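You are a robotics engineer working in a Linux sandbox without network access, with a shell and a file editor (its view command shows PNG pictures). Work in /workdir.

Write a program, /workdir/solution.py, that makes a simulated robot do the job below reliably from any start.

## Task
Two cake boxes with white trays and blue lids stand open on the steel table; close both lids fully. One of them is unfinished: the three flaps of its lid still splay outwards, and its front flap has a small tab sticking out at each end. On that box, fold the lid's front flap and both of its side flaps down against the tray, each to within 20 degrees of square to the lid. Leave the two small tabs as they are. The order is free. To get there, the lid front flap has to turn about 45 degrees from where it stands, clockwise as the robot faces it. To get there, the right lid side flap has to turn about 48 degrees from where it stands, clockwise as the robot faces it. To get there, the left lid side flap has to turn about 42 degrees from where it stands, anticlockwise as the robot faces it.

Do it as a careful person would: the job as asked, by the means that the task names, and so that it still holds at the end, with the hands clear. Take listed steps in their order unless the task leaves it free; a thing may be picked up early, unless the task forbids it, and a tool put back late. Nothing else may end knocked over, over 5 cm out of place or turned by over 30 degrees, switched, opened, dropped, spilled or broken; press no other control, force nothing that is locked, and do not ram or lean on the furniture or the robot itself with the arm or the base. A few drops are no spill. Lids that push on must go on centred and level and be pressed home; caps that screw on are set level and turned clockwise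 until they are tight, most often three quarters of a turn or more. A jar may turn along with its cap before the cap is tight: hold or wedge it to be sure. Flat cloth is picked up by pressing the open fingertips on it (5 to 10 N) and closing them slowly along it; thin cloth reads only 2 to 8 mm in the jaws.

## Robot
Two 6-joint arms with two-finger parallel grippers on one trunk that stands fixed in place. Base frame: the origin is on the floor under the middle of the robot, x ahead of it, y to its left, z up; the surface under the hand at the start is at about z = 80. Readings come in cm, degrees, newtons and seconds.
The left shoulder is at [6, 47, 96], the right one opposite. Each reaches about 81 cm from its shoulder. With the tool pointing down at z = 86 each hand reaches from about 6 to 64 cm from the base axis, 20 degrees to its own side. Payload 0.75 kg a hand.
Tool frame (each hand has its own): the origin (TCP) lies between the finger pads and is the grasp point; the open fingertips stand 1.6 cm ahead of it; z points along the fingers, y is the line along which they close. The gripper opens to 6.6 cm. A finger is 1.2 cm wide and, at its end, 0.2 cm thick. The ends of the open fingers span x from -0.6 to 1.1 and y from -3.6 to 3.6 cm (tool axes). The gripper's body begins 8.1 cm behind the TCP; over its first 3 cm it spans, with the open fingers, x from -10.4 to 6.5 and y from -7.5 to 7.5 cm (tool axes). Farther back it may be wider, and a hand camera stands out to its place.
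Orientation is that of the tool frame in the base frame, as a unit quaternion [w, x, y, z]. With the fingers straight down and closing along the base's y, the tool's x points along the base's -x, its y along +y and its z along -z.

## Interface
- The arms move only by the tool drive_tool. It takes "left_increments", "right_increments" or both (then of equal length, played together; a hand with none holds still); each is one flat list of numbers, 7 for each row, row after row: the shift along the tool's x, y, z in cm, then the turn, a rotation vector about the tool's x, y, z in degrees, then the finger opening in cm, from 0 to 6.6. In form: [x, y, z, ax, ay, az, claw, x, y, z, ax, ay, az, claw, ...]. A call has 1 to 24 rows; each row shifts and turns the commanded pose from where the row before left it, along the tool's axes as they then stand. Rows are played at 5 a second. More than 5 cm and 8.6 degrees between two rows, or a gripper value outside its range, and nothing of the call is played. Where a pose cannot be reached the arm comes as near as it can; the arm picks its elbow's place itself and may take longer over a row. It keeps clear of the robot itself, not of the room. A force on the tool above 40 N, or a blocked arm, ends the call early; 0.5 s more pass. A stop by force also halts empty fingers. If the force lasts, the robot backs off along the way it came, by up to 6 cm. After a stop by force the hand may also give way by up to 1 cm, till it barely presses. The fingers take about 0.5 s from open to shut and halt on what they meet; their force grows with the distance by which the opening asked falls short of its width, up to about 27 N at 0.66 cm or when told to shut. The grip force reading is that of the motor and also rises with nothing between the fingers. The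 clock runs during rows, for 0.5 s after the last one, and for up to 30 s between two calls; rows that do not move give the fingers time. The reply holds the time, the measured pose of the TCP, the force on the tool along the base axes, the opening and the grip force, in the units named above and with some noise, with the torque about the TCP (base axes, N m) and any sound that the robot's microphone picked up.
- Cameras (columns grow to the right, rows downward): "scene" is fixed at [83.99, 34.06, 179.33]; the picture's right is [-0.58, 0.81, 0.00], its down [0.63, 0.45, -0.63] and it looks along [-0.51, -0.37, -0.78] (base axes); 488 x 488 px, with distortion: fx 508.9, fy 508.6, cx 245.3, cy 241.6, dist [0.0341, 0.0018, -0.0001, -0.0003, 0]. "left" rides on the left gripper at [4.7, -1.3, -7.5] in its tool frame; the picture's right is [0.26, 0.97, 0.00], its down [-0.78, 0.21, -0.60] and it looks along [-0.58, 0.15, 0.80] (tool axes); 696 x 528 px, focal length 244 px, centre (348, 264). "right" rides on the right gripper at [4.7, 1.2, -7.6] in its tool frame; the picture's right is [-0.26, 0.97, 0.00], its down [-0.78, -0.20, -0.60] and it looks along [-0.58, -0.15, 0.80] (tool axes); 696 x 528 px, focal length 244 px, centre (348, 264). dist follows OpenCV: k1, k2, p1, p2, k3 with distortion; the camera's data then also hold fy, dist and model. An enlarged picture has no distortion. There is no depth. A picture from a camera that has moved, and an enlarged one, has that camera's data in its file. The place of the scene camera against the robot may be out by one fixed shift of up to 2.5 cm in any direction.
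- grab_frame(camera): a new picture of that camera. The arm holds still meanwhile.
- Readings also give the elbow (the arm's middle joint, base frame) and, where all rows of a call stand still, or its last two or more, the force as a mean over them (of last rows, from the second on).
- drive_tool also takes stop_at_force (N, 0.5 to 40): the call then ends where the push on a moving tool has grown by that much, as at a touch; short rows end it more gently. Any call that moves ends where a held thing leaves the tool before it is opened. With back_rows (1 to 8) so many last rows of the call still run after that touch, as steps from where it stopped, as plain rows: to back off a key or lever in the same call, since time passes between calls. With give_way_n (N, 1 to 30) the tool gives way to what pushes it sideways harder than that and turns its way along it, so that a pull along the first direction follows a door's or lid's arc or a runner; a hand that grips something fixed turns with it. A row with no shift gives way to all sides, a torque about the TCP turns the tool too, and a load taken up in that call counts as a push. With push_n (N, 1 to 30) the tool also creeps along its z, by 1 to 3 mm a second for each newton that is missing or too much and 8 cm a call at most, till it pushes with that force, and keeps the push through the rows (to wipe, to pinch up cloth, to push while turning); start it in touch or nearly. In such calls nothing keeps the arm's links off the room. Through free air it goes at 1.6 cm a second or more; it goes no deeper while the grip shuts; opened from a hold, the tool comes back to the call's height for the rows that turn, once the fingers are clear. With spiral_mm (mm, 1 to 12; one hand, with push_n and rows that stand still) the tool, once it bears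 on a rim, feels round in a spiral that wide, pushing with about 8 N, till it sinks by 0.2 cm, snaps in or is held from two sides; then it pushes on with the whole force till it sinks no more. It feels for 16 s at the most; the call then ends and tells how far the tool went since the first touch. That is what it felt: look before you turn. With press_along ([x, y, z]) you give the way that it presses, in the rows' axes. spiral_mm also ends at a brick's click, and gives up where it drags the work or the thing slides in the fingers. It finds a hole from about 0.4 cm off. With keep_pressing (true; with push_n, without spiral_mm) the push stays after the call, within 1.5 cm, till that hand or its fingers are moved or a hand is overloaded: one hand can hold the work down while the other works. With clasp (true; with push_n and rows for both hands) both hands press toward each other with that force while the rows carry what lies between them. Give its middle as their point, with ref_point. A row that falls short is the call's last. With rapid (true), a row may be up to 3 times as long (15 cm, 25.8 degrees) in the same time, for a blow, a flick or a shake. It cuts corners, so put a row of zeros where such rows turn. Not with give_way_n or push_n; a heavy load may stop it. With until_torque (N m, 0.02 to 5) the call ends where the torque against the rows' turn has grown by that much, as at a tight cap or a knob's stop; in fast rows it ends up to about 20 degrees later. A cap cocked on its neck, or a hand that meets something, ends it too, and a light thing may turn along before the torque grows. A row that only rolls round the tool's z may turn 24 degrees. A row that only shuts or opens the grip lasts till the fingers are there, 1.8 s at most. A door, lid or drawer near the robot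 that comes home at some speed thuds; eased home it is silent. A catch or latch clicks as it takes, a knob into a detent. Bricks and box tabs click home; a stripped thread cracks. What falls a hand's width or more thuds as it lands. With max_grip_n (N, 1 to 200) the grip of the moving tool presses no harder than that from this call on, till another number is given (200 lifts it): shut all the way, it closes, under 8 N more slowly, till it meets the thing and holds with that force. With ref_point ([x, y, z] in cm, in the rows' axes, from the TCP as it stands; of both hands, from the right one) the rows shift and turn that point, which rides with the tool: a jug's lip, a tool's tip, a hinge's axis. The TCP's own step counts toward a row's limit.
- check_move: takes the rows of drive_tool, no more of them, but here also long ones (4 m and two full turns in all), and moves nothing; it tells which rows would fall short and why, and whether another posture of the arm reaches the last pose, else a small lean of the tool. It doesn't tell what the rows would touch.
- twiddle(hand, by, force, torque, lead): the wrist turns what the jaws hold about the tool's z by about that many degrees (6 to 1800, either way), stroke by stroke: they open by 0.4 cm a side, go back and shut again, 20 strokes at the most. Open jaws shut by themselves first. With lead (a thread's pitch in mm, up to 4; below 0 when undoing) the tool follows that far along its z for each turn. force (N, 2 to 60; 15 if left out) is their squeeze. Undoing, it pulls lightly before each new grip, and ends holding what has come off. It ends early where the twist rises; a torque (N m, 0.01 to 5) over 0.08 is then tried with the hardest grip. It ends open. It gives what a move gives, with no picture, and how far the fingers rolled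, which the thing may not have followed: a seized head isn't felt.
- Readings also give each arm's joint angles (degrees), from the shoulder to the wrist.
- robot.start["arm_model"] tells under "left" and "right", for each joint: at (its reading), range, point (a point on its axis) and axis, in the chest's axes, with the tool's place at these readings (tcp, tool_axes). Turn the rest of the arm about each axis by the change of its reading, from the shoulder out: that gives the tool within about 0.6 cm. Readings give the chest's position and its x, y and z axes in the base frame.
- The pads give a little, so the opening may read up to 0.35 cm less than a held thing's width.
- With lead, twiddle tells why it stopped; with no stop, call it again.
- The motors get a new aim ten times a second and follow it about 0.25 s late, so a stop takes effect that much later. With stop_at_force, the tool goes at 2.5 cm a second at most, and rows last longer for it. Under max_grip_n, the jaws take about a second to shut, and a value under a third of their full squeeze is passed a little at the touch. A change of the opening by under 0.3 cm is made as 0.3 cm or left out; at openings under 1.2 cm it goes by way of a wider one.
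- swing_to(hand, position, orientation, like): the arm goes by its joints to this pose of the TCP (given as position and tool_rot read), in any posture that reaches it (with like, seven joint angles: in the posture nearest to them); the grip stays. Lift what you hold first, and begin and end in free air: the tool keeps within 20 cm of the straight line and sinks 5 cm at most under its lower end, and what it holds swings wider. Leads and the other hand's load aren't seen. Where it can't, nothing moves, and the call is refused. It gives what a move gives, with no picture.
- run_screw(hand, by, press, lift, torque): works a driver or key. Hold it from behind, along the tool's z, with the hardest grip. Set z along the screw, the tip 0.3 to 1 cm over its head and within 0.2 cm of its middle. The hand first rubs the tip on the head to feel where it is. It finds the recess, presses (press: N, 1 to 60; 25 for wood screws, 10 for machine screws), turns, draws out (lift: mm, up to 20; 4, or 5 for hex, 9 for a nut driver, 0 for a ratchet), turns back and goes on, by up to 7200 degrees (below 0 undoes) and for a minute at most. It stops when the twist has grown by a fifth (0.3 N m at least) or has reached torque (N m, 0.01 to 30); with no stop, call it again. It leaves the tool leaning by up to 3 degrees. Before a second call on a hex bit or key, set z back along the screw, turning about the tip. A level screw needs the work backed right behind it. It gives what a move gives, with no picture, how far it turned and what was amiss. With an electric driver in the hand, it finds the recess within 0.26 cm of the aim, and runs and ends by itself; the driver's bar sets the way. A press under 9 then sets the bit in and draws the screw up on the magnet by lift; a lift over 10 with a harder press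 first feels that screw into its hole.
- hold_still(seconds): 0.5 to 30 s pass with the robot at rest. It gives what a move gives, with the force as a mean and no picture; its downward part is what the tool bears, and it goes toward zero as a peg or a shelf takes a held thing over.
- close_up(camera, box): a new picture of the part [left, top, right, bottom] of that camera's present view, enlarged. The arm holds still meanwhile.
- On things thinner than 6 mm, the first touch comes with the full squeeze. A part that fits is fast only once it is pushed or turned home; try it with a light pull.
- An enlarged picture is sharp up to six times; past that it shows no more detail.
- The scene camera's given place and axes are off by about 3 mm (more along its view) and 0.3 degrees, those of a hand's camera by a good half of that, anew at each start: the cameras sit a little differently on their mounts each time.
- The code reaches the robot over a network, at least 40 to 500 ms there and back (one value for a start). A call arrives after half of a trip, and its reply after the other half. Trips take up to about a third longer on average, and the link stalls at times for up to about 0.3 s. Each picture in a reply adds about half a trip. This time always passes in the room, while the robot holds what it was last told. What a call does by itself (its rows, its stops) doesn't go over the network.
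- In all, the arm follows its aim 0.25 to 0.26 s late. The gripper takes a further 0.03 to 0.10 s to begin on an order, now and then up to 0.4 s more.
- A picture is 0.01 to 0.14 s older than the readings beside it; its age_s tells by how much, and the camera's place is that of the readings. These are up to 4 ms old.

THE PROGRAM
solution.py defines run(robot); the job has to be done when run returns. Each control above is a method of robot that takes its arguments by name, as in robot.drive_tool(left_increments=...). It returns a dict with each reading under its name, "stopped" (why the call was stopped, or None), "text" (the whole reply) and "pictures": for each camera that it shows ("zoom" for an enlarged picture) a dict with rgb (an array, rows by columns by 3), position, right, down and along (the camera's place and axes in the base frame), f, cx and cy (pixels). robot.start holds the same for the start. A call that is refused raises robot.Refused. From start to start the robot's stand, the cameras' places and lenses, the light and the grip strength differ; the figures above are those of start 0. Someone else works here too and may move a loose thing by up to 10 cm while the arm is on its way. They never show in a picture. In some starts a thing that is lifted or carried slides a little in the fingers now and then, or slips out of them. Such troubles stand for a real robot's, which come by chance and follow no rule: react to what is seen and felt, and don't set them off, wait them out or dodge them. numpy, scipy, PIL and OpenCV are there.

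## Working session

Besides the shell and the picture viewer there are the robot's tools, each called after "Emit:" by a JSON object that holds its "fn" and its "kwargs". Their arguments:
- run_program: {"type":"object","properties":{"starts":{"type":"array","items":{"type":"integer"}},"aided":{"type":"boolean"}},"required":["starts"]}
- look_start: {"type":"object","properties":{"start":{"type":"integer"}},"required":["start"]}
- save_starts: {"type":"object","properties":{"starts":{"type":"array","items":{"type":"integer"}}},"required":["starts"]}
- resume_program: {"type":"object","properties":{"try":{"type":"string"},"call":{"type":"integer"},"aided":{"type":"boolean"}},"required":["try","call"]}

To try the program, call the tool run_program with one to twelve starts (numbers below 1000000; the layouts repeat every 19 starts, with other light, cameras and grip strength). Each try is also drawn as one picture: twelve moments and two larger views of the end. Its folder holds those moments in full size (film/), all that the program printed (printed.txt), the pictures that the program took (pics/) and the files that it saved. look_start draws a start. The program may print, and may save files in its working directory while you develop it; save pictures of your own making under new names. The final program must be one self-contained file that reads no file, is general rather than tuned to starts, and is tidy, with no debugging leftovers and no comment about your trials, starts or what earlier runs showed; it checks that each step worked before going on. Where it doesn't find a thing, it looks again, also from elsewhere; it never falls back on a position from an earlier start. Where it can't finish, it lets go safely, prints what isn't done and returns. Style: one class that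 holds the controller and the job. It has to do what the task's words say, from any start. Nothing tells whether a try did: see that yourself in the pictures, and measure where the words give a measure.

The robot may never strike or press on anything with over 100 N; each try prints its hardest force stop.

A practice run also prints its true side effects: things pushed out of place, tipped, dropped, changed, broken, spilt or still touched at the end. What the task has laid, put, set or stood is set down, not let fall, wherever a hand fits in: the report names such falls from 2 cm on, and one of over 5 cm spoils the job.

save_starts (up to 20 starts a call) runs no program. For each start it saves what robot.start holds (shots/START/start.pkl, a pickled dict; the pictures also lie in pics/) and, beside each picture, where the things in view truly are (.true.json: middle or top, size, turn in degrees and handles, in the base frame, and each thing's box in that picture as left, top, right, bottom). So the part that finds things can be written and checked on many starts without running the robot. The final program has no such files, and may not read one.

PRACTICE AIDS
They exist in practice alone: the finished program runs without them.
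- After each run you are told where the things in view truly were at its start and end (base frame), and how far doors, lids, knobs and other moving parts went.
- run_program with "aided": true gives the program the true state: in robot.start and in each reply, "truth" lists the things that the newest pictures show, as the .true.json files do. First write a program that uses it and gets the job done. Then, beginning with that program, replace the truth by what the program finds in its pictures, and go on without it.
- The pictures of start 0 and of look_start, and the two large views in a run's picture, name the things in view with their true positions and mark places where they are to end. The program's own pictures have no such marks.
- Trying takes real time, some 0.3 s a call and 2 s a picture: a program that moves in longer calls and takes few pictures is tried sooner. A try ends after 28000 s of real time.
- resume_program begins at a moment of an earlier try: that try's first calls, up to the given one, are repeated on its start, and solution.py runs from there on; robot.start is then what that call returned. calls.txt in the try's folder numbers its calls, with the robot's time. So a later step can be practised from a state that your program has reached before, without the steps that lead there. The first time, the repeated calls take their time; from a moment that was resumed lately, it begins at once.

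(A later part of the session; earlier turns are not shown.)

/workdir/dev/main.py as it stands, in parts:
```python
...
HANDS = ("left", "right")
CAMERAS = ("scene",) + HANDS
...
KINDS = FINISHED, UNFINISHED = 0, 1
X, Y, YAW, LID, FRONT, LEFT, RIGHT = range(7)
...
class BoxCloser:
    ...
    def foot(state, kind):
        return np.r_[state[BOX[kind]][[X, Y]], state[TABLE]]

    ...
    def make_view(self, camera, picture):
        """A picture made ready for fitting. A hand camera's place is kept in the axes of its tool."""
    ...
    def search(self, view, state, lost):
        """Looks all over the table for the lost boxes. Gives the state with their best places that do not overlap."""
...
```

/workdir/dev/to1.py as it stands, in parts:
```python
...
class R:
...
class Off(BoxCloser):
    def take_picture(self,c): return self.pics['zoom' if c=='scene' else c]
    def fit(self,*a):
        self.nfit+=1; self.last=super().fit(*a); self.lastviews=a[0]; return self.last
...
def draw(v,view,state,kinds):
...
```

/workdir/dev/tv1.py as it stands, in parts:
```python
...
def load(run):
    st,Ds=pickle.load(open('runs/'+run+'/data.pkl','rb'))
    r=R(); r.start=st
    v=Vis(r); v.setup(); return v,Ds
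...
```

View /workdir/runs/015_start200/film.png

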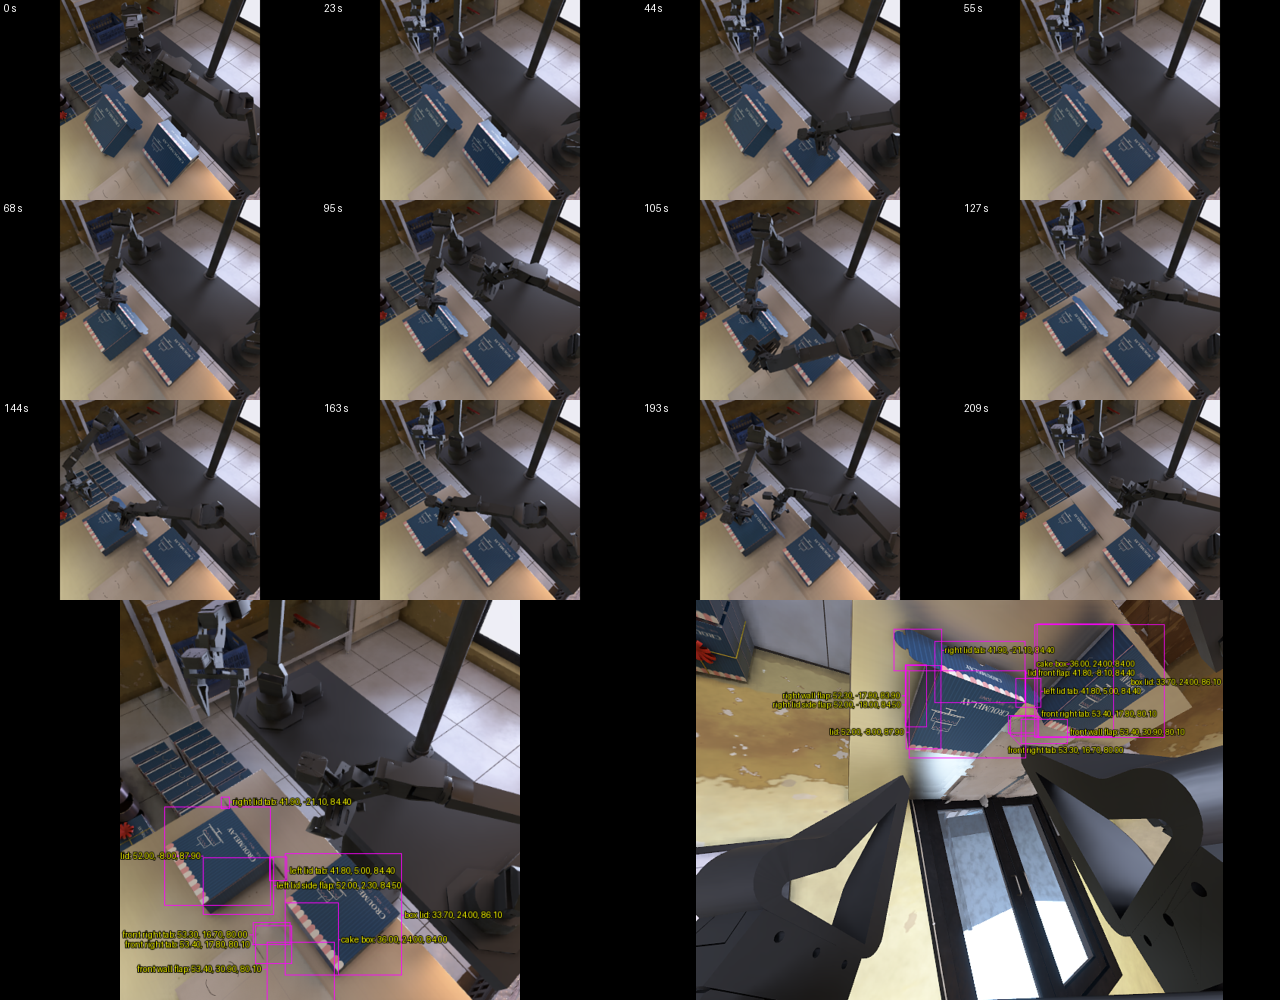

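```bash
cd /workdir; ls runs/015_start200 runs/015_start200/pics | head -60; cat dev/tm.py; cat dev/ts.py; cat dev/sh.py
```

```text
runs/015_start200:
calls.txt
film
film.png
pics
printed.txt
solution.py

runs/015_start200/pics:
000_left.json
000_left.png
000_right.json
000_right.png
000_scene.json
000_scene.png
001_zoom.json
001_zoom.png
008_zoom.json
008_zoom.png
009_left.json
009_left.png
010_right.json
010_right.png
015_zoom.json
015_zoom.png
016_left.json
016_left.png
029_zoom.json
029_zoom.png
030_left.json
030_left.png
031_right.json
031_right.png
036_zoom.json
036_zoom.png
037_right.json
037_right.png
051_zoom.json
051_zoom.png
052_left.json
052_left.png
053_right.json
053_right.png
060_zoom.json
060_zoom.png
061_right.json
061_right.png
062_left.json
062_left.png
081_zoom.json
081_zoom.png
082_left.json
082_left.png
083_right.json
083_right.png
089_zoom.json
089_zoom.png
090_left.json
090_left.png
091_right.json
# offline: displace the prior of a box and see whether look() recovers
import sys,os; sys.path.insert(0,'dev')
from to1 import *
MOVE=float(os.environ.get('MOVE',1))
for run in sys.argv[1:]:
    st,Ds=pickle.load(open('runs/'+run+'/data.pkl','rb'))
    r=R(); r.start=st; v=Off(r); rs=np.random.default_rng(int(run.split('start')[1])+int(os.environ.get('SEED',0)))
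    for n,d in enumerate(Ds[1:],1):
        v.readings.update(d['readings']); v.pics=d['pics']; v.nfit=0
        for h in HANDS: v.arms[h].opening=d['opening'][h]
        v.state[:],v.spread,v.placed,v.calibrated,v.tries=d['before']; v.placed=set(v.placed); v.calibrated=set(v.calibrated)
        k=0 if 'lidA' in d['tag'] else 1
        a=rs.integers(4)*np.pi/2 if rs.random()<.6 else rs.uniform(0,7); m=rs.choice([1.5,3,4.5,7,10])*MOVE; yaw=rs.choice([0,0,1])*rs.uniform(-20,20)*MOVE
        v.boxes[k,:3]+=[m*np.cos(a),m*np.sin(a),yaw]
        cams=['scene' if c=='zoom' else c for c in d['pics']]
        t=time.time(); c=v.look(cams,not d['tag'].startswith('pre')); f=v.last
        E=v.state-d['after']; ref=type('S',(),{})
        rel=[np.linalg.norm((v.forward(h,v.posture(h))[0]-v.foot(v.state,k))-(v.forward(h,v.read_joints(h)+np.radians(d['after'][ERROR[h]]))[0]-v.foot(d['after'],k))) for h in cams[1:]]
        bad=len(c)<2 or np.abs(E[[0,1,7,8]]).max()>.6 or np.abs(E[[2,3,9,10]]).max()>2 or np.abs(E[11:14]).max()>6 or max(rel)>.6
        if bad or not MOVE: print('BAD' if bad else '   ',run[9:],n,d['tag'].ljust(8),np.array([m*np.cos(a),m*np.sin(a),yaw]),c,v.nfit,E[:4],E[7:14],np.array(rel),*(100*f.met/np.maximum(f.due,1)).astype(int),*(f.due.astype(int) if not MOVE else ()),'%.0fs'%(time.time()-t),flush=True)
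# first search on saved starts
import sys,json,os; sys.path.insert(0,'dev')
from to1 import *
def truth(n):
    return sum([json.load(open(f'shots/{n}/pics/000_{c}.true.json'))['things'] for c in ('scene','left','right')],[])
if __name__=='__main__':
  S=pickle.load(open('dev/true0.pkl','rb'))
  for n in list(S)[int(sys.argv[1])::2]:
    st=pickle.load(open(f'shots/{n}/start.pkl','rb'))
    r=R(); r.start=st; v=Off(r); v.nfit=0
    v.pics={'zoom':undist(st['pictures']['scene'])}
    t=time.time()
    view=v.make_view('scene',v.pics['zoom'])
    rs=np.random.default_rng(n); a=rs.uniform(-25,25)*int(os.environ.get('ROT',0)); Rz=turn(np.radians(a)*UP); c=np.array([45,10,0])
    view.eye=c+Rz@(view.eye-c); view.axes=view.axes@Rz.T
    S[n][15:18]=Rz@S[n][15:18]
    for k in (0,1): S[n][7*k:7*k+3]=(c+Rz@(np.r_[S[n][7*k:7*k+2],0]-c))+[0,0,a+S[n][7*k+2]]
    s=v.search(view,v.state,{0,1})
    f=v.fit([view],s,{0,1},{0,1},True)
    T=S[n].copy(); d=-T[15:18]; eye=view.eye; 
    for k in (0,1):   # where the box would appear without the camera's shift
        p=np.r_[T[7*k:7*k+2],92]+d; p=eye+(p-eye)*(92-eye[2])/(p[2]-eye[2]); T[7*k:7*k+2]=p[:2]
    E0=s-T; E=f.state-T
    bad=np.abs(E[[0,1,7,8]]).max()>1.1 or np.abs(E[[2,9]]).max()>1.5 or np.abs(E[[3,10]]).max()>3 or (f.met/f.due).min()<0.72
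    if bad or len(sys.argv)>2: print(n,E0[:4],E0[7:11],'|',E[:4],E[7:14],(100*f.met/f.due).astype(int).ravel(),f.due.ravel(),'%.1fs'%(time.time()-t),flush=True)
    cv2.imwrite(f'dev/o/s{n}.png',draw(v,view,f.state,KINDS))
# overlays of recorded looks at their fitted state: sh.py run:n ...
import sys; sys.path.insert(0,'dev')
from to1 import *
rows=[]
for a in sys.argv[1:]:
    run,n=a.split(':'); st,Ds=pickle.load(open('runs/'+run+'/data.pkl','rb')); d=Ds[int(n)]
    r=R(); r.start=st; v=Off(r); v.readings.update(d['readings']); v.state[:]=d['after']
    for h in HANDS: v.arms[h].opening=d['opening'][h]
    row=np.zeros((400,488+696*2,3),np.uint8)
    for i,(c,p) in enumerate(d['pics'].items()):
        im=draw(v,v.make_view('scene' if c=='zoom' else c,p),v.state,KINDS)[:400]; x=[0,488,488+696][i]
        row[:im.shape[0],x:x+im.shape[1]]=im
    cv2.putText(row,a+' '+d['tag'],(5,395),0,0.5,(0,255,0),1); rows.append(row)
cv2.imwrite('dev/o/t.png',np.vstack(rows))
```

```bash
cd /workdir; cat dev/to1.py | head -60; cat runs/014_start104/printed.txt; python3 - <<'E'
import pickle,numpy as np,cv2
st,Ds=pickle.load(open('runs/014_start104/data.pkl','rb'))
rows=[]
for d in Ds[1:]:
    rows.append(np.hstack([cv2.resize(d['pics'][h]['rgb'],None,fx=.6,fy=.6,interpolation=cv2.INTER_AREA) for h in('left','right')]))
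    print(d['true'])
while len(rows)<6: rows.append(rows[0]*0)
cv2.imwrite('dev/o/t.png',np.hstack([np.vstack(rows[:3]),np.vstack(rows[3:6])])[...,::-1])
E
```

```text
# offline replay of recorded looks through main.look
import sys,pickle,time,numpy as np,cv2
sys.path.insert(0,'dev')
from main import *
np.set_printoptions(precision=1,suppress=True,linewidth=220)
class R:
    Refused=type('Refused',(Exception,),{})
class Off(BoxCloser):
    def take_picture(self,c): return self.pics['zoom' if c=='scene' else c]
    def fit(self,*a):
        self.nfit+=1; self.last=super().fit(*a); self.lastviews=a[0]; return self.last
def undist(p):
    K=np.array([[p['f'],0,p['cx']],[0,p.get('fy',p['f']),p['cy']],[0,0,1]]); K2=K.copy(); K2[1,1]=p['f']
    return {**p,'rgb':cv2.undistort(p['rgb'],K,np.array(p.get('dist',[0]*5)),None,K2)}
def draw(v,view,state,kinds):
    im=np.clip(view.rgb,0,255).astype(np.uint8)[:,:,::-1].copy()
    im[view.free<0.5]=im[view.free<0.5]//2+np.array([0,0,40],np.uint8)
    for k in kinds:
        e=v.edges(view,state,k,kinds)
        if not len(e.outline): continue
        g,f,s=v.find_edges(view,e,2)
        for p,o,ff,ss in zip(e.pixels,g,f,s):
            if np.abs(p).max()<2000: cv2.circle(im,tuple(int(round(x)) for x in p),1,(128,128,128) if not ss else (0,255,0) if ff and abs(o)<1.5 else (0,0,255),-1)
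    return im
def replay(run,verbose=True):
    st,Ds=pickle.load(open('runs/'+run+'/data.pkl','rb'))
    r=R(); r.start=st; v=Off(r); v.nfit=0
    v.pics={'zoom':undist(st['pictures']['scene'])}
    t=time.time(); c=v.look(['scene'])
    print(run,'first',c,v.boxes[0,:4]-Ds[0]['true'][0,:4],v.boxes[1]-Ds[0]['true'][1],v.last.met.ravel()/v.last.due.ravel(),'%.1fs'%(time.time()-t))
    for d in Ds:
        v.readings.update(d['readings']); v.pics=d['pics']; v.nfit=0
        for h in HANDS: v.arms[h].opening=d['opening'][h]
        k={'lidA':(0,LID),'lidB':(1,LID),'left':(1,LEFT),'right':(1,RIGHT),'front':(1,FRONT)}.get(d['tag'].strip('-'),d.get('step'))
        if k: v.tries[k]+=1
        cams=['scene' if c=='zoom' else c for c in d['pics']]
        t=time.time(); c=v.look(cams,not d['tag'].startswith('pre'))
        E=v.boxes-d['true']; f=v.last
        off=[v.forward(h,v.posture(h))[0]-v.read_pose(h)[0] for h in HANDS]
        if verbose: print(' ',d['tag'].ljust(7),len(c),v.nfit,E[0,:4],E[1],'%.1f'%v.state[TABLE],(100*f.met.sum(0)/f.due.sum(0)).astype(int),*off,'%.1fs'%(time.time()-t))
    return v
if __name__=='__main__':
    for run in sys.argv[1:]: replay(run)
MODE blind
first    t0 0 3 [] [-41.  -19.    0.  -59.6] [-56.9  13.    0.  -36.    0.    0.    0. ] | true 59.6 [ 56.9 -13.    0.   36.   45.   48.   42. ] [0.0, 0.0]
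first    t20 0 5 [] [-41.  -19.    0.  -59.6] [-56.9  13.    0.  -36.    0.    0.    0. ] | true 59.6 [ 56.9 -13.    0.   36.   45.   48.   42. ] [0.0, 0.0]
first    t58 0 5 [] [-41.  -19.    0.  -59.6] [-56.9  13.    0.  -36.    0.    0.    0. ] | true 59.6 [ 56.9 -13.    0.   36.   45.   48.   42. ] [0.0, 0.0]
The right hand looks from where it is: the right hand was stopped (out of reach).
first    t102 0 5 [] [-41.  -19.    0.  -59.6] [-56.9  13.    0.  -36.    0.    0.    0. ] | true 59.6 [ 56.9 -13.    0.   36.   45.   48.   42. ] [0.0, 0.0]
first    t143 0 5 [] [-41.  -19.    0.  -59.6] [-56.9  13.    0.  -36.    0.    0.    0. ] | true 59.6 [ 56.9 -13.    0.   36.   45.   48.   42. ] [0.0, 0.0]
first    t180 0 5 [] [-41.  -19.    0.  -59.6] [-56.9  13.    0.  -36.    0.    0.    0. ] | true 59.6 [ 56.9 -13.    0.   36.   45.   48.   42. ] [0.0, 0.0]
Had to stop: a box is nowhere to be seen.
Not done: shut the finished box's lid; shut the unfinished box's lid; fold the left side flap; fold the right side flap; fold the front flap.
max F 23.8 calls 13 t 180.3
[[ 41.   19.   -0.   59.6  90.   90.   90. ]
 [ 56.9 -13.    0.   36.   45.   48.   42. ]]
[[ 41.   19.   -0.   59.6  90.   90.   90. ]
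 [ 56.9 -13.    0.   36.   45.   48.   42. ]]
[[ 41.   19.   -0.   59.6  90.   90.   90. ]
 [ 56.9 -13.    0.   36.   45.   48.   42. ]]
[[ 41.   19.   -0.   59.6  90.   90.   90. ]
 [ 56.9 -13.    0.   36.   45.   48.   42. ]]
[[ 41.   19.   -0.   59.6  90.   90.   90. ]
 [ 56.9 -13.    0.   36.   45.   48.   42. ]]
```

View /workdir/dev/o/t.png

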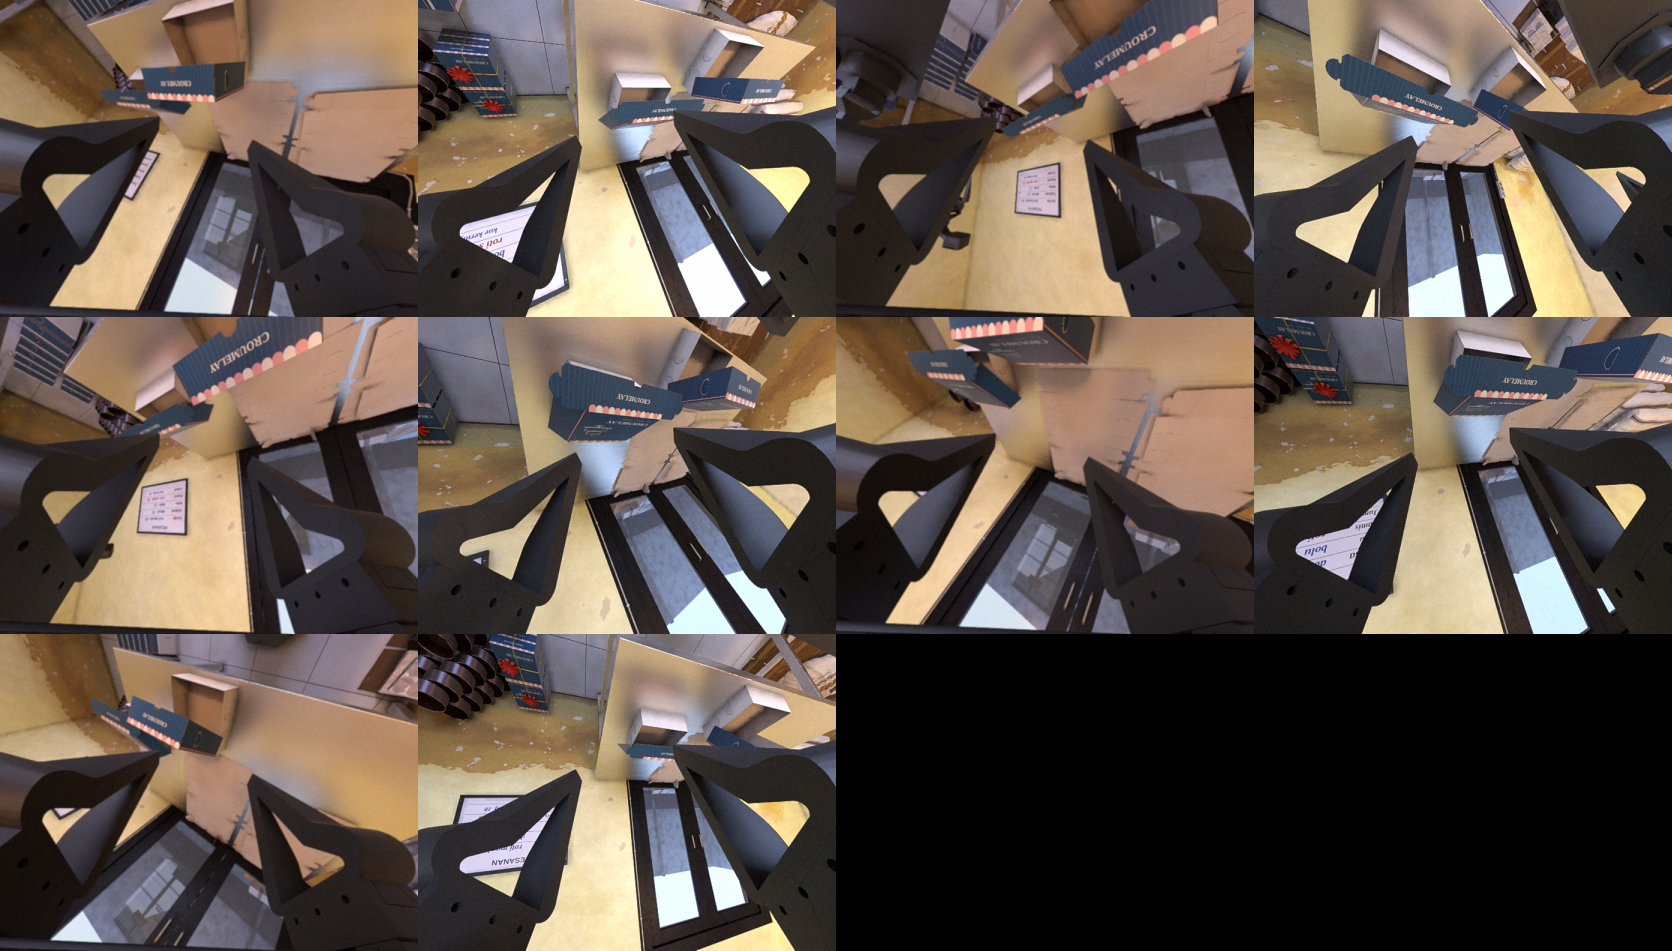

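```bash
cd /workdir; cat > dev/tb.py <<'E'
# blind-scene search, offline
import sys; sys.path.insert(0,'dev')
from to1 import *
st,Ds=pickle.load(open('runs/014_start104/data.pkl','rb'))
r=R(); r.start=st
rows=[]
for n in map(int,sys.argv[1:]):
    d=Ds[n]; v=Off(r); v.nfit=0
    v.readings.update(d['readings']); v.pics=d['pics']
    v.state[:],v.spread,v.placed,v.calibrated,v.tries=d['before']
    print(n,v.state, np.sqrt(np.diag(v.spread)))
    row=[]
    for h in HANDS:
        view=v.make_view(h,d['pics'][h])
        t=time.time(); s=v.search(view,v.state,{0,1})
        print(h,s[:4]-d['true'][0,:4],s[7:11]-d['true'][1,:4],'%.1f'%(time.time()-t))
        views=[v.make_view(c,v.take_picture(c)) for c in CAMERAS]
        f=v.fit(views,s,{0,1},{0,1},True)
        print('   fit',f.state[:4]-d['true'][0,:4],f.state[7:14]-d['true'][1],f.met.ravel(),f.due.ravel(),f.merit,f.confirmed)
        row.append(draw(v,view,s,KINDS)[:330])
    rows.append(np.hstack(row))
cv2.imwrite('dev/o/t.png',np.vstack(rows))
E
python3 dev/tb.py 1 2 3 4
```

```text
1 [ 0.  0.  0.  0. 90. 90. 90.  0.  0.  0.  0. 45. 48. 42. 80.  0.  0.  0.  0.  0.  0.  0.  0.  0.  0.  0.  0.  0.  0.  0.] [1.4 1.4 2.2 6.1 1.  1.  1.  1.4 1.4 2.2 6.1 6.1 6.1 6.1 1.  1.5 1.5 1.5 1.5 1.7 2.7 2.9 2.3 3.  1.8 1.8 2.3 2.8 2.5 3. ]
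left [ 0.4 -0.2  1.2  0.8] [-0.3  1.2  1.3  2.6] 9.2
   fit [-0.1 -0.7 -0.3  0.4] [-0.3 -0.7 -0.3  0.3  0.4  0.7  0.6] [  0. 103.  95.   0. 149. 177.] [270. 111. 101. 236. 166. 190.] -14.01501983336024 set()
right [-1.1 -0.3  0.8  0.4] [-0.7 -0.2  0.3  0.1] 8.3
   fit [-0.  -0.7 -0.3  0.4] [-0.3 -0.7 -0.3  0.3  0.4  1.   0.8] [  0. 103.  95.   0. 149. 176.] [270. 111. 101. 236. 166. 190.] -14.945330536491097 set()
2 [ 0.  0.  0.  0. 90. 90. 90.  0.  0.  0.  0. 45. 48. 42. 80.  0.  0.  0.  0.  0.  0.  0.  0.  0.  0.  0.  0.  0.  0.  0.] [1.7 1.7 3.  8.5 1.  1.  1.  1.7 1.7 3.  8.5 8.5 8.5 8.5 1.  1.5 1.5 1.5 1.5 1.7 2.7 2.9 2.3 3.  1.8 1.8 2.3 2.8 2.5 3. ]
left [ 0.9  0.2  2.  -1. ] [1.1 1.3 1.4 0.4] 8.3
   fit [ 0.4 -0.5 -0.3 -0.2] [ 0.1 -0.4 -0.2  0.2  0.4 -0.5  1.2] [  0.  58. 147.   0. 113. 198.] [269.  62. 149. 237. 122. 207.] -8.00156833192959 set()
right [-0.4 -0.5  0.3 -0.3] [-0.4 -0.2  0.4  0.2] 8.4
   fit [ 0.3 -0.5 -0.3 -0.2] [ 0.  -0.4 -0.2  0.2  0.3 -0.5  1.2] [  0.  58. 147.   0. 113. 198.] [269.  62. 149. 237. 122. 207.] -7.976672988792085 set()
3 [ 0.  0.  0.  0. 90. 90. 90.  0.  0.  0.  0. 45. 48. 42. 80.  0.  0.  0.  0.  0.  0.  0.  0.  0.  0.  0.  0.  0.  0.  0.] [ 2.   2.   3.6 10.4  1.   1.   1.   2.   2.   3.6 10.4 10.4 10.4 10.4  1.   1.5  1.5  1.5  1.5  1.7  2.7  2.9  2.3  3.   1.8  1.8  2.3  2.8  2.5  3. ]
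left [ 0.3 -0.5  0.8  0.9] [-59.9  10.   -5.  -41. ] 8.4
   fit [-0.9 -0.6 -0.4  1.5] [-59.9  10.   -5.  -41.    0.    0.    0. ] [  0. 103.  52.   0.   0.   0.] [270. 110.  54. 180.   0.   0.] -152.83290248925204 set()
right [-3.9  0.3  1.7  1.6] [-4.4  0.6  2.7  1.6] 7.6
   fit [-0.9 -0.8 -0.7  1.3] [-1.6 -0.9 -0.5  1.1  1.4  0.9 -0.2] [  0. 104.  51.   0. 137.  87.] [270. 110.  53. 232. 143.  91.] -71.50910902320338 set()
4 [ 0.  0.  0.  0. 90. 90. 90.  0.  0.  0.  0. 45. 48. 42. 80.  0.  0.  0.  0.  0.  0.  0.  0.  0.  0.  0.  0.  0.  0.  0.] [ 2.2  2.2  4.1 12.   1.   1.   1.   2.2  2.2  4.1 12.  12.  12.  12.   1.   1.5  1.5  1.5  1.5  1.7  2.7  2.9  2.3  3.   1.8  1.8  2.3  2.8  2.5  3. ]
left [ 0.9  0.5  2.3 -2.6] [0.7 1.4 1.9 1.5] 7.7
   fit [ 0.  -0.4  0.2 -0.3] [-0.3 -0.  -0.3  0.5  0.5 -0.   3. ] [  0.  63.  31.   0. 128. 190.] [269.  65.  41. 230. 132. 197.] -55.89381045988467 set()
right [-10.9 -35.9  -0.2  41.3] [-1.   0.3  0.8  0.5] 7.9
   fit [ -9.5 -33.6  -5.8  28.7] [-0.9  0.2 -0.5  1.1 -0.2 -1.2  5.9] [  0.  17.  12.   0.  81. 137.] [156.  96. 100. 203. 104. 143.] -154.75215623984246 set()
```

```bash
cd /workdir; grep -H "max F" runs/01[0-4]*/printed.txt; cat dev/lg.py; python3 dev/lg.py 22 $(ls runs | grep -E '^01[1-4]') | cut -c1-200 | head -90
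```

```text
runs/012_start5/printed.txt:max F 32.4 calls 79 t 204.3
runs/013_start101/printed.txt:max F 32.5 calls 79 t 224.1
runs/013_start109/printed.txt:max F 30.1 calls 83 t 228.8
runs/013_start110/printed.txt:max F 32.0 calls 86 t 217.8
runs/013_start120/printed.txt:max F 33.6 calls 76 t 212.9
runs/013_start126/printed.txt:max F 29.1 calls 82 t 221.7
runs/013_start136/printed.txt:max F 34.6 calls 81 t 229.1
runs/014_start102/printed.txt:max F 31.5 calls 103 t 282.0
runs/014_start103/printed.txt:max F 35.7 calls 147 t 405.0
runs/014_start104/printed.txt:max F 23.8 calls 13 t 180.3
runs/014_start114/printed.txt:max F 36.7 calls 112 t 374.0
import pickle,sys,numpy as np
np.set_printoptions(precision=1,suppress=True,linewidth=220)
for run in sys.argv[2:]:
    L=pickle.load(open(f'runs/{run}/log.pkl','rb')); print(run)
    for l in L:
        F=np.linalg.norm(l['force'])
        snd=[x for x in l['text'].split('\n') if 'sound' in x.lower() or 'heard' in x.lower()]
        if F>float(sys.argv[1]): print(' ',l['tag'],l['hand'][0],'t%.0f'%l['t'],'n',l['rows'],'F%.0f'%F,np.array(l['force']),'tip',l['tip'],'aim-read',l['aim']-l['read'],'q',np.degrees(l['joints']).round().astype(int),'P' if l['opts'] else '',l['true'][0,3].round(1),l['true'][1,3:],*snd)
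012_start5
  lidB r t59 n 9 F25 [-17.1 -16.   -9.1] tip [ 50.7  -4.9 103.1] aim-read [ 0.2  0.1 -0.5] q [42 30 53  3 66 -1]  -0.0 [36. 45. 48. 42.]
  lidB r t60 n 1 F30 [20.5 20.1  7.6] tip [ 51.   -5.5 103. ] aim-read [-0.2 -0.3  1.8] q [41 30 54  3 65 -2]  -0.0 [36. 45. 48. 42.]
  left r t91 n 13 F23 [-15.8 -16.4  -4.2] tip [48.1 -3.  93.6] aim-read [ 0.1  0.4 -0.7] q [46 39 53  1 67  2]  -0.0 [-0.4 45.  48.  42. ]
  left l t95 n 13 F23 [-21.6   7.2  -1.1] tip [53.  12.  91.5] aim-read [0.2 0.2 0. ] q [ 21  44  56  46  76 -33]  -0.0 [-0.4 45.  48.  42. ]
  left l t106 n 2 F22 [-19.6  10.2   3.1] tip [53.2  9.7 83.9] aim-read [ 0.1 -0.1 -0.2] q [ 23  51  58  48  66 -38]  -0.0 [-0.4 45.  60.6 42.1]
  left l t107 n 2 F23 [-20.3  10.6   2.8] tip [53.2  8.9 83.4] aim-read [-0.1 -0.1 -0.2] q [ 24  53  56  48  67 -37]  -0.0 [-0.4 45.1 72.2 42.1]
  left l t110 n 10 F25 [-21.9  11.4   1.9] tip [53.2  7.5 83.2] aim-read [-0.1 -0.2 -0.2] q [ 25  55  53  48  66 -36]  -0.0 [-0.4 45.1 89.5 42.1]
  right l t129 n 13 F25 [-17.1  18.   -4.1] tip [47.8 -3.3 93.3] aim-read [ 0.1 -0.1 -0.1] q [48 43 50  5 57 -4]  -0.0 [-0.4 45.1 89.6 42.1]
  right l t155 n 1 F24 [-16.   17.6  -3.4] tip [48. -3. 94.] aim-read [ 0.2 -0.1 -0.1] q [48 42 50  5 57 -5]  -0.0 [-0.4 45.1 89.6 89.9]
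  front r t170 n 13 F28 [-22.6 -15.8  -5. ] tip [50.9 -6.  93.2] aim-read [ 0.2 -0.  -0.8] q [38 43 47 12 73 -4]  -0.0 [-0.4 45.1 89.6 89.9]
  front r t171 n 1 F31 [24.2 19.1  3.7] tip [51.1 -6.1 93.5] aim-read [ 0.  -0.1  1.6] q [38 43 47 12 73 -5]  -0.0 [-0.4 45.1 89.6 89.9]
  front r t172 n 1 F32 [25.4 19.6  4.3] tip [51.  -6.1 93.9] aim-read [ 0.  -0.   1.6] q [38 42 48 13 72 -5]  -0.0 [-0.4 45.1 89.6 89.9]
013_start101
  lidA l t27 n 13 F26 [-18.5  13.2 -12.3] tip [ 46.   20.1 106.3] aim-read [ 0.1 -0.3 -0.3] q [ 35  27  47  -4 105 -12]  59.6 [36. 45. 48. 42.]
  lidB r t60 n 13 F31 [-23.8 -15.7 -12.5] tip [ 55.3 -15.8 102.7] aim-read [ 0.1  0.2 -0.1] q [31 36 43  2 85 -4]  -0.0 [36. 45. 48. 42.]
  lidB r t61 n 1 F28 [22.6 15.5  7.4] tip [ 55.6 -16.4 103.3] aim-read [-0.2 -0.2  1.8] q [31 35 43  2 84 -4]  -0.0 [36. 45. 48. 42.]
  left l t103 n 1 F32 [ 26.3 -19.   -1.2] tip [60.5  1.9 92. ] aim-read [ 0.2 -0.1  2.4] q [37 49 49 19 40 35]  -0.0 [-0.4 45.  48.  42. ]
  left l t112 n 2 F27 [-21.3  16.5   1.7] tip [60.5  0.5 85.1] aim-read [ 0.1 -0.1 -0.5] q [37 56 50 22 32 31]  -0.0 [-0.5 45.  48.  42. ]
  left l t113 n 2 F25 [-19.4  15.9   4.2] tip [60.5  0.  84.5] aim-read [ 0.2 -0.1 -0.5] q [38 57 49 22 32 31]  -0.0 [-0.5 45.  52.4 42. ]
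  left l t114 n 2 F28 [-21.7  17.8   2.6] tip [60.5 -0.8 83.8] aim-read [ 0.1 -0.1 -0.7] q [38 59 46 21 32 33]  -0.0 [-0.5 45.  65.1 42.1]
  left l t116 n 2 F30 [-23.   19.3   3.2] tip [60.5 -1.4 83.2] aim-read [ 0.1 -0.2 -0.5] q [39 61 43 19 33 36]  -0.0 [-0.5 45.1 74.2 42.1]
  left l t119 n 12 F32 [-23.7  21.7   3.2] tip [60.5 -2.9 83. ] aim-read [-0.  -0.2 -0.4] q [40 65 36 17 36 39]  -0.0 [-0.5 45.1 92.  42.1] heard: thud
  right l t144 n 9 F27 [-17.4  20.5  -2.3] tip [50.3 -7.5 93.6] aim-read [ 0.5  0.1 -0.4] q [52 49 43 -3 47 -4]  -0.0 [-0.5 45.1 92.  42.1]
  right r t157 n 1 F23 [22.2  1.8 -3.3] tip [ 56.6 -28.2  86.3] aim-read [ 0.5 -0.3  1.6] q [  5  40  73  44  71 -39]  -0.0 [-0.5 45.1 92.  42.1]
  front r t187 n 13 F23 [-19.1 -12.1  -3.8] tip [ 56.2 -16.   93. ] aim-read [ 0.5  0.2 -0.1] q [31 36 61  0 67  0]  -0.0 [-0.5 45.1 92.  89.8]
  front l t207 n 2 F22 [-10.1  19.7   2.9] tip [44.8 -7.7 83.3] aim-read [ 0.5  0.1 -0.9] q [ 64  52  60 -45  40   4]  -0.0 [-0.7 67.7 92.  89.8]
  front l t209 n 10 F24 [-11.6  20.7   3.6] tip [46.2 -7.4 82.9] aim-read [ 0.5  0.2 -0.8] q [ 63  53  57 -44  40   3]  -0.0 [-0.7 83.9 92.  89.8]
013_start109
  lidB r t66 n 13 F28 [-20.2 -15.8 -11.4] tip [ 50.7 -10.8 102.8] aim-read [ 0.   0.2 -0.3] q [39 32 50  0 79 -1]  -0.0 [36. 45. 48. 42.]
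  left l t108 n 13 F22 [-19.1  11.2  -0.2] tip [55.3  6.7 91.8] aim-read [ 0.5 -0.2 -0.1] q [ 30  42  60  34  57 -34]  -0.0 [-0.4 45.  48.  42. ]
  left l t109 n 1 F26 [-22.9  12.3  -2.7] tip [55.7  6.7 92.3] aim-read [ 0.4  0.1 -0.1] q [ 30  42  59  35  58 -34]  -0.0 [-0.4 45.  48.  42. ]
  left l t119 n 2 F23 [-19.2  12.2   2.3] tip [55.7  5.5 85. ] aim-read [ 0.4 -0.1 -0.1] q [ 31  49  61  38  50 -40]  -0.0 [-0.5 45.  48.  42. ]
  left l t120 n 2 F23 [-19.3  12.4   3.2] tip [55.8  5.2 84.4] aim-read [ 0.3 -0.3 -0.2] q [ 31  49  61  39  49 -40]  -0.0 [-0.5 45.  48.  42. ]
  left l t122 n 2 F24 [-19.4  13.5   3.4] tip [55.9  4.3 83.8] aim-read [ 0.3 -0.2 -0.3] q [ 32  51  59  39  49 -39]  -0.0 [-0.5 45.  59.9 42.1]
  left l t123 n 2 F26 [-20.7  14.7   2.5] tip [55.9  3.5 83.3] aim-read [ 0.2 -0.3 -0.3] q [ 33  53  57  37  49 -37]  -0.0 [-0.5 45.1 72.6 42.1]
  left l t126 n 10 F29 [-23.3  16.8   1.8] tip [55.9  2.  83. ] aim-read [-0.  -0.2 -0.2] q [ 34  55  53  36  50 -34]  -0.0 [-0.5 45.1 91.2 42.1] heard: thud
  right l t147 n 9 F27 [-15.7  21.6  -4.2] tip [45.6 -5.1 93.2] aim-read [ 0.5 -0.2  0.1] q [53 43 50 -3 59 -1]  -0.0 [-0.5 45.1 91.3 42.1]
  right l t148 n 1 F30 [-17.4  23.8  -5.9] tip [45.8 -5.3 93.6] aim-read [ 0.4  0.  -0. ] q [53 44 48 -2 60 -2]  -0.0 [-0.5 45.1 91.3 42.1]
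  front r t191 n 13 F27 [-20.9 -16.7  -4.8] tip [ 54.3 -10.7  92.8] aim-read [ 0.6 -0.3 -0.1] q [38 39 55 -2 67  3]  -0.0 [-0.6 45.1 91.3 91.5]
  front l t197 n 13 F26 [-7.8 25.  -3.1] tip [36.6 -5.3 91.9] aim-read [ 0.  -0.3  0.2] q [ 73  45  54 -42  74  29]  -0.0 [-0.6 45.1 91.3 91.5]
  front l t198 n 1 F28 [  9.6 -26.   -1.8] tip [36.7 -5.1 92.3] aim-read [-0.  -0.1  2.4] q [ 73  44  54 -43  74  29]  -0.0 [-0.6 45.1 91.3 91.5]
  front l t211 n 2 F25 [-10.7  22.6   3.9] tip [40.2 -5.1 83.3] aim-read [ 0.6 -0.2 -0. ] q [ 69  53  55 -45  64  32]  -0.0 [-0.8 64.  91.3 91.5]
  front l t214 n 11 F28 [-11.4  25.8   1.9] tip [41.7 -5.3 83.1] aim-read [ 0.5  0.1 -0. ] q [ 68  55  52 -44  64  30]  -0.0 [-0.8 83.4 91.3 91.5]
013_start110
  lidB r t61 n 9 F27 [-19.2 -17.1  -8.4] tip [ 50.9  -5.6 102.9] aim-read [ 0.2  0.3 -0.4] q [41 31 52  4 69 -2]  -0.0 [36. 45. 48. 42.]
  lidB r t62 n 1 F28 [20.  18.   6.5] tip [ 51.4  -5.9 102.9] aim-read [-0.2 -0.4  1.7] q [40 32 51  5 69 -3]  -0.0 [36. 45. 48. 42.]
  lidB r t63 n 1 F32 [23.4 19.9  9.1] tip [ 51.3  -6.3 103.3] aim-read [-0.2 -0.2  1.6] q [40 30 53  5 68 -3]  -0.0 [36. 45. 48. 42.]
  left r t95 n 13 F27 [-18.7 -19.5  -4.6] tip [48.7 -3.  93.2] aim-read [ 0.1  0.3 -0.6] q [45 41 51  2 70  2]  -0.0 [-0.4 45.  48.  42. ]
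  left r t97 n 1 F23 [16.  15.9 -0.9] tip [48.9 -3.2 93. ] aim-read [ 0.2 -0.1  1.7] q [44 41 51  2 70  2]  -0.0 [-0.4 45.  48.  42. ]
  left l t102 n 13 F26 [-24.5   9.8  -2.4] tip [53.4 12.  91.7] aim-read [ 0.6 -0.1 -0.7] q [ 23  44  56  40  76 -30]  -0.0 [-0.4 45.  48.  42. ]
  left l t111 n 1 F31 [ 28.1 -11.6  -4.5] tip [53.7 11.5 85.3] aim-read [ 0.3 -0.2  1.5] q [ 24  50  58  42  70 -36]  -0.0 [-0.5 45.  48.  42. ]
  left l t114 n 2 F26 [-23.3  11.5   3.7] tip [53.8 10.2 84.3] aim-read [ 0.3 -0.1 -0.9] q [ 25  52  57  43  69 -35]  -0.0 [-0.5 45.1 51.7 42.1]
  left l t115 n 2 F26 [-23.1  11.8   4.6] tip [53.9  9.6 83.5] aim-read [ 0.2 -0.2 -0.7] q [ 25  53  55  43  69 -35]  -0.0 [-0.5 45.1 64.7 42.1]
  left l t116 n 2 F29 [-26.6  12.6   1.5] tip [54.   8.8 83. ] aim-read [ 0.  -0.3 -0.6] q [ 26  55  53  42  69 -33]  -0.0 [-0.5 45.1 75.  42.1]
  left l t119 n 11 F31 [-26.2  15.7   2.5] tip [53.8  7.3 83.1] aim-read [ 0.  -0.3 -0.7] q [ 27  56  50  42  69 -31]  -0.0 [-0.5 45.1 92.  42.1] heard: thud
  right l t139 n 9 F24 [-15.4  17.7  -2.4] tip [48.4 -0.2 93.4] aim-read [ 0.7 -0.1 -0.7] q [48 38 59 -1 55 -1]  -0.0 [-0.4 45.1 92.  42.1]
  right l t140 n 1 F27 [-18.8  19.6  -4.1] tip [48.9 -0.4 93.5] aim-read [ 0.4  0.  -0.7] q [48 39 57 -1 55 -1]  -0.0 [-0.4 45.1 92.  42.1]
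  right l t167 n 1 F23 [ 15.5 -17.1   3.4] tip [48.7 -0.1 93.4] aim-read [ 0.2 -0.1  0.4] q [48 38 59  0 54 -1]  -0.0 [-0.5 45.1 92.  88.7]
  front r t183 n 13 F23 [-18.9 -12.4  -2.1] tip [51.9 -6.6 93. ] aim-read [ 0.6  0.  -1. ] q [ 34  37  61  22  61 -14]  -0.0 [-0.5 45.1 92.  88.7]
013_start120
  lidA l t28 n 13 F24 [-16.5  13.5 -11.6] tip [ 45.5  19.9 106.1] aim-read [ 0.  -0.3 -0.1] q [ 36  25  50  -5 103 -12]  59.6 [36. 45. 48. 42.]
  lidB r t60 n 13 F32 [-24.5 -16.2 -12.5] tip [ 55.5 -15.5 102.7] aim-read [ 0.1  0.2 -0. ] q [31 37 42  2 84 -4]  -0.0 [36. 45. 48. 42.]
  lidB l t85 n 15 F22 [-10.2  15.7 -11.7] tip [ 37.9   3.5 116.7] aim-read [ 0.2 -0.7 -0.4] q [57 15 54 -6 75 -1]  -0.0 [-0.4 45.  48.  42. ]
  left r t93 n 15 F23 [-18.4 -13.3  -3. ] tip [ 53.  -12.2  93. ] aim-read [0.3 0.3 0.1] q [36 35 62  0 66  0]  -0.0 [-0.4 45.  48.  42. ]
  left l t98 n 20 F26 [-20.7  15.2   0.4] tip [60.2  2.1 91.7] aim-read [ 0.3 -0.3 -0.3] q [37 48 50 20 40 34]  -0.0 [-0.4 45.  48.  42. ]
  left l t109 n 2 F25 [-19.7  15.6   3.2] tip [60.7  1.  85.1] aim-read [ 0.  -0.3 -0.3] q [37 55 51 24 32 30]  -0.0 [-0.5 45.  48.  42. ]
  left l t110 n 2 F23 [-17.1  14.6   4.4] tip [60.9  0.5 84.6] aim-read [-0.1 -0.4 -0.5] q [38 57 49 23 32 31]  -0.0 [-0.5 45.  52.6 42.1]
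  left l t111 n 2 F26 [-20.4  15.7   4.1] tip [60.7 -0.2 83.9] aim-read [-0.1 -0.4 -0.5] q [39 58 47 20 32 33]  -0.0 [-0.5 45.1 65.1 42.1]
  left l t112 n 2 F29 [-22.5  18.7   2.5] tip [60.7 -0.9 83.2] aim-read [-0.1 -0.4 -0.4] q [39 60 45 19 32 35]  -0.0 [-0.5 45.1 76.  42.1]
  left l t115 n 11 F34 [-25.2  22.    3.2] tip [60.7 -2.4 82.9] aim-read [-0.2 -0.5 -0.3] q [40 64 38 18 35 38]  -0.0 [-0.5 45.1 92.  42.1]
  right l t139 n 9 F27 [-16.2  21.7  -0.2] tip [50.6 -7.  93.7] aim-read [ 0.3 -0.1 -0.3] q [52 48 44 -3 47 -4]  -0.0 [-0.5 45.1 92.  42.1]
  front r t179 n 13 F24 [-20.1 -11.6  -4.1] tip [ 56.7 -15.7  93.3] aim-read [ 0.5  0.3 -0.1] q [31 38 58  0 68  0]  -0.0 [-0.6 45.1 92.  92. ]
  front l t199 n 11 F25 [-11.7  21.5   3.2] tip [46.7 -7.1 83. ] aim-read [ 0.3 -0.1 -0.6] q [ 62  53  58 -42  39   1]  -0.0 [-0.7 83.8 92.  92. ]
013_start126
  lidB r t66 n 13 F29 [-20.  -17.6 -10.9] tip [ 50.9 -10.4 102.7] aim-read [-0.1  0.2  0. ] q [41 31 48 -2 78 -4]  -0.0 [36. 45. 48. 42.]
  lidB r t66 n 1 F29 [20.6 18.3  8.8] tip [ 50.9 -10.9 103.1] aim-read [-0.4 -0.4  2.1] q [40 31 48 -2 79 -4]  -0.0 [36. 45. 48. 42.]
  lidB r t67 n 1 F26 [18.7 16.8  7.5] tip [ 51.  -10.8 103.7] aim-read [-0.3 -0.4  1.9] q [40 30 48 -1 78 -4]  -0.0 [36. 45. 48. 42.]
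  left l t106 n 13 F23 [-20.2  11.7   0.3] tip [52.8  6.5 91.4] aim-read [ 0.4 -0.1 -0.4] q [ 30  43  58  37  63 -60]  -0.0 [-0.4 45.  48.  42. ]
  left l t116 n 2 F22 [-18.6  12.1   2. ] tip [53.1  5.5 85. ] aim-read [ 0.1 -0.2 -0.6] q [ 30  49  60  40  56 -66]  -0.0 [-0.5 45.  48.  42. ]
  left l t117 n 2 F24 [-19.8  12.4   3.4] tip [53.2  5.  84.5] aim-read [ 0.1 -0.2 -0.6] q [ 31  50  60  41  55 -66]  -0.0 [-0.5 45.  49.6 42.1]
  left l t118 n 2 F27 [-23.2  14.3   2.4] tip [53.3  4.2 84. ] aim-read [-0.1 -0.1 -0.7] q [ 31  52  57  40  56 -65]  -0.0 [-0.5 45.1 60.9 42.1]
  left l t123 n 11 F29 [-24.1  16.1   2.1] tip [53.1  2.1 83.2] aim-read [-0.1 -0.2 -0.6] q [ 33  55  53  39  56 -62]  -0.0 [-0.5 45.1 88.7 42.1]
  right l t144 n 9 F29 [-17.6  21.9  -5.3] tip [45.  -5.3 93.5] aim-read [ 0.1 -0.1 -0.4] q [53 43 50 -2 58  2]  -0.0 [-0.5 45.1 88.8 42.1]
  front r t186 n 13 F28 [-20.1 -18.9  -5.6] tip [53.4 -7.9 93.2] aim-read [0.2 0.3 0.2] q [41 41 51 -3 66  0]  -0.0 [-0.5 45.1 88.8 88.1]
  front l t191 n 13 F23 [-6.3 22.  -2.4] tip [35.5 -5.2 92.6] aim-read [-0.1 -0.5 -0.9] q [ 72  38  66 -42  61  36]  -0.0 [-0.5 45.1 88.8 88.1]
  front l t192 n 1 F24 [-7.  22.5 -2.1] tip [35.7 -5.6 92.6] aim-read [ 0.  -0.3 -0.8] q [ 72  39  64 -42  62  37]  -0.0 [-0.5 45.1 88.8 88.1]
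  front l t207 n 10 F25 [-10.2  22.1   2.9] tip [40.8 -5.8 83.1] aim-read [ 0.2 -0.1 -0.8] q [ 67  50  63 -45  51  39]  -0.0 [-0.9 84.5 88.8 88.1]
013_start136
  lidA l t27 n 13 F27 [-19.7  13.1 -13.6] tip [ 45.6  20.1 106.3] aim-read [ 0.1 -0.2 -0.4] q [ 34  27  49   3 106  -6]  59.6 [36. 45. 48. 42.]
```

```bash
cd /workdir; cp dev/main.py dev/main_c.py; awk 'length>120{print FILENAME": "FNR": "length}' dev/main.py; python3 -c "import scipy,numpy,cv2,sys;print(scipy.__version__,numpy.__version__,cv2.__version__,sys.version)"; cat > dev/te.py <<'E'
# planners with boxes at odd places: no crash other than RuntimeError
import sys; sys.path.insert(0,'dev')
from to1 import *
st,Ds=pickle.load(open('runs/013_start101/data.pkl','rb'))
r=R(); r.start=st; v=Off(r); d=Ds[1]; v.readings.update(d['readings'])
v.state[:]=d['after']; v.placed={0,1}; base=v.state.copy()
def attempt(f,*a):
    try: p=f(*a); return p[0][0].upper() if isinstance(p,tuple) else 'ok'
    except RuntimeError as e: return '-'
for dx,dy,yaw in [(0,0,0),(5,0,0),(10,0,0),(7,-7,0),(0,-10,0),(0,10,0),(-10,0,0),(-7,7,0),(-7,-7,0),(0,0,25),(0,0,-25),(40,0,0),(100,0,0),(0,-70,0),(-50,0,0)]:
  for k in (0,1):
    v.state[:]=base; v.boxes[k,:3]+=dx,dy,yaw; t=time.time()
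    if np.abs(v.boxes[0,:2]-v.boxes[1,:2]).max()<21: continue
    out=[attempt(v.plan_lid,0)]; v.boxes[0,LID]=0; out.append(attempt(v.plan_lid,1)); v.boxes[1,LID]=0
    for f in (LEFT,RIGHT,FRONT):
        out.append(attempt(v.plan_fold,f)); v.boxes[1,f]=90
    out+=[attempt(v.plan_view,h,v.foot(v.state,k),0) for h in HANDS]
    print(k,(dx,dy,yaw),v.boxes[k,:2],*out,'%.0fs'%(time.time()-t),flush=True)
E
python3 dev/te.py
```

```text
dev/main.py: 619: 126
dev/main.py: 650: 134
dev/main.py: 714: 123
dev/main.py: 781: 123
1.16.1 2.3.5 4.12.0 3.13.15 (main, Aug  5 2026, 12:25:43) [GCC 15.3.0]
0 (0, 0, 0) [41.1 18.1] L R L R L ok ok 4s
1 (0, 0, 0) [ 56.8 -13.6] L R L R L ok ok 4s
0 (5, 0, 0) [46.1 18.1] L R L R L ok ok 4s
1 (5, 0, 0) [ 61.8 -13.6] L R L R L ok ok 4s
0 (10, 0, 0) [51.1 18.1] L R L R L ok ok 5s
1 (10, 0, 0) [ 66.8 -13.6] L R - - L ok ok 4s
0 (7, -7, 0) [48.1 11.1] L R - R L ok ok 5s
1 (7, -7, 0) [ 63.8 -20.6] L R - - - ok ok 4s
0 (0, -10, 0) [41.1  8.1] L R L R R ok ok 4s
1 (0, -10, 0) [ 56.8 -23.6] L R - - - ok ok 4s
0 (0, 10, 0) [41.1 28.1] L R L R L ok ok 5s
1 (0, 10, 0) [56.8 -3.6] L R L R L ok ok 5s
0 (-10, 0, 0) [31.1 18.1] L R L R L ok ok 5s
1 (-10, 0, 0) [ 46.8 -13.6] L R L R L ok ok 5s
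0 (-7, 7, 0) [34.1 25.1] L R L R L ok ok 5s
1 (-7, 7, 0) [49.8 -6.6] L R L R L ok ok 5s
0 (-7, -7, 0) [34.1 11.1] L R L R L ok ok 5s
1 (-7, -7, 0) [ 49.8 -20.6] L R L R L ok ok 4s
0 (0, 0, 25) [41.1 18.1] L R L R L ok ok 5s
1 (0, 0, 25) [ 56.8 -13.6] L R L R R ok ok 5s
0 (0, 0, -25) [41.1 18.1] L R L R L ok ok 5s
1 (0, 0, -25) [ 56.8 -13.6] L R - R L ok ok 5s
0 (40, 0, 0) [81.1 18.1] - R L R L ok - 5s
1 (40, 0, 0) [ 96.8 -13.6] L - - - - - ok 4s
0 (100, 0, 0) [141.1  18.1] - R L R L - - 5s
1 (100, 0, 0) [156.8 -13.6] L - - - - - - 3s
0 (0, -70, 0) [ 41.1 -51.9] R R L R L - ok 6s
1 (0, -70, 0) [ 56.8 -83.6] L R - - - - ok 4s
0 (-50, 0, 0) [-8.9 18.1] L R L R L ok ok 5s
1 (-50, 0, 0) [  6.8 -13.6] L R L R R ok ok 4s
```

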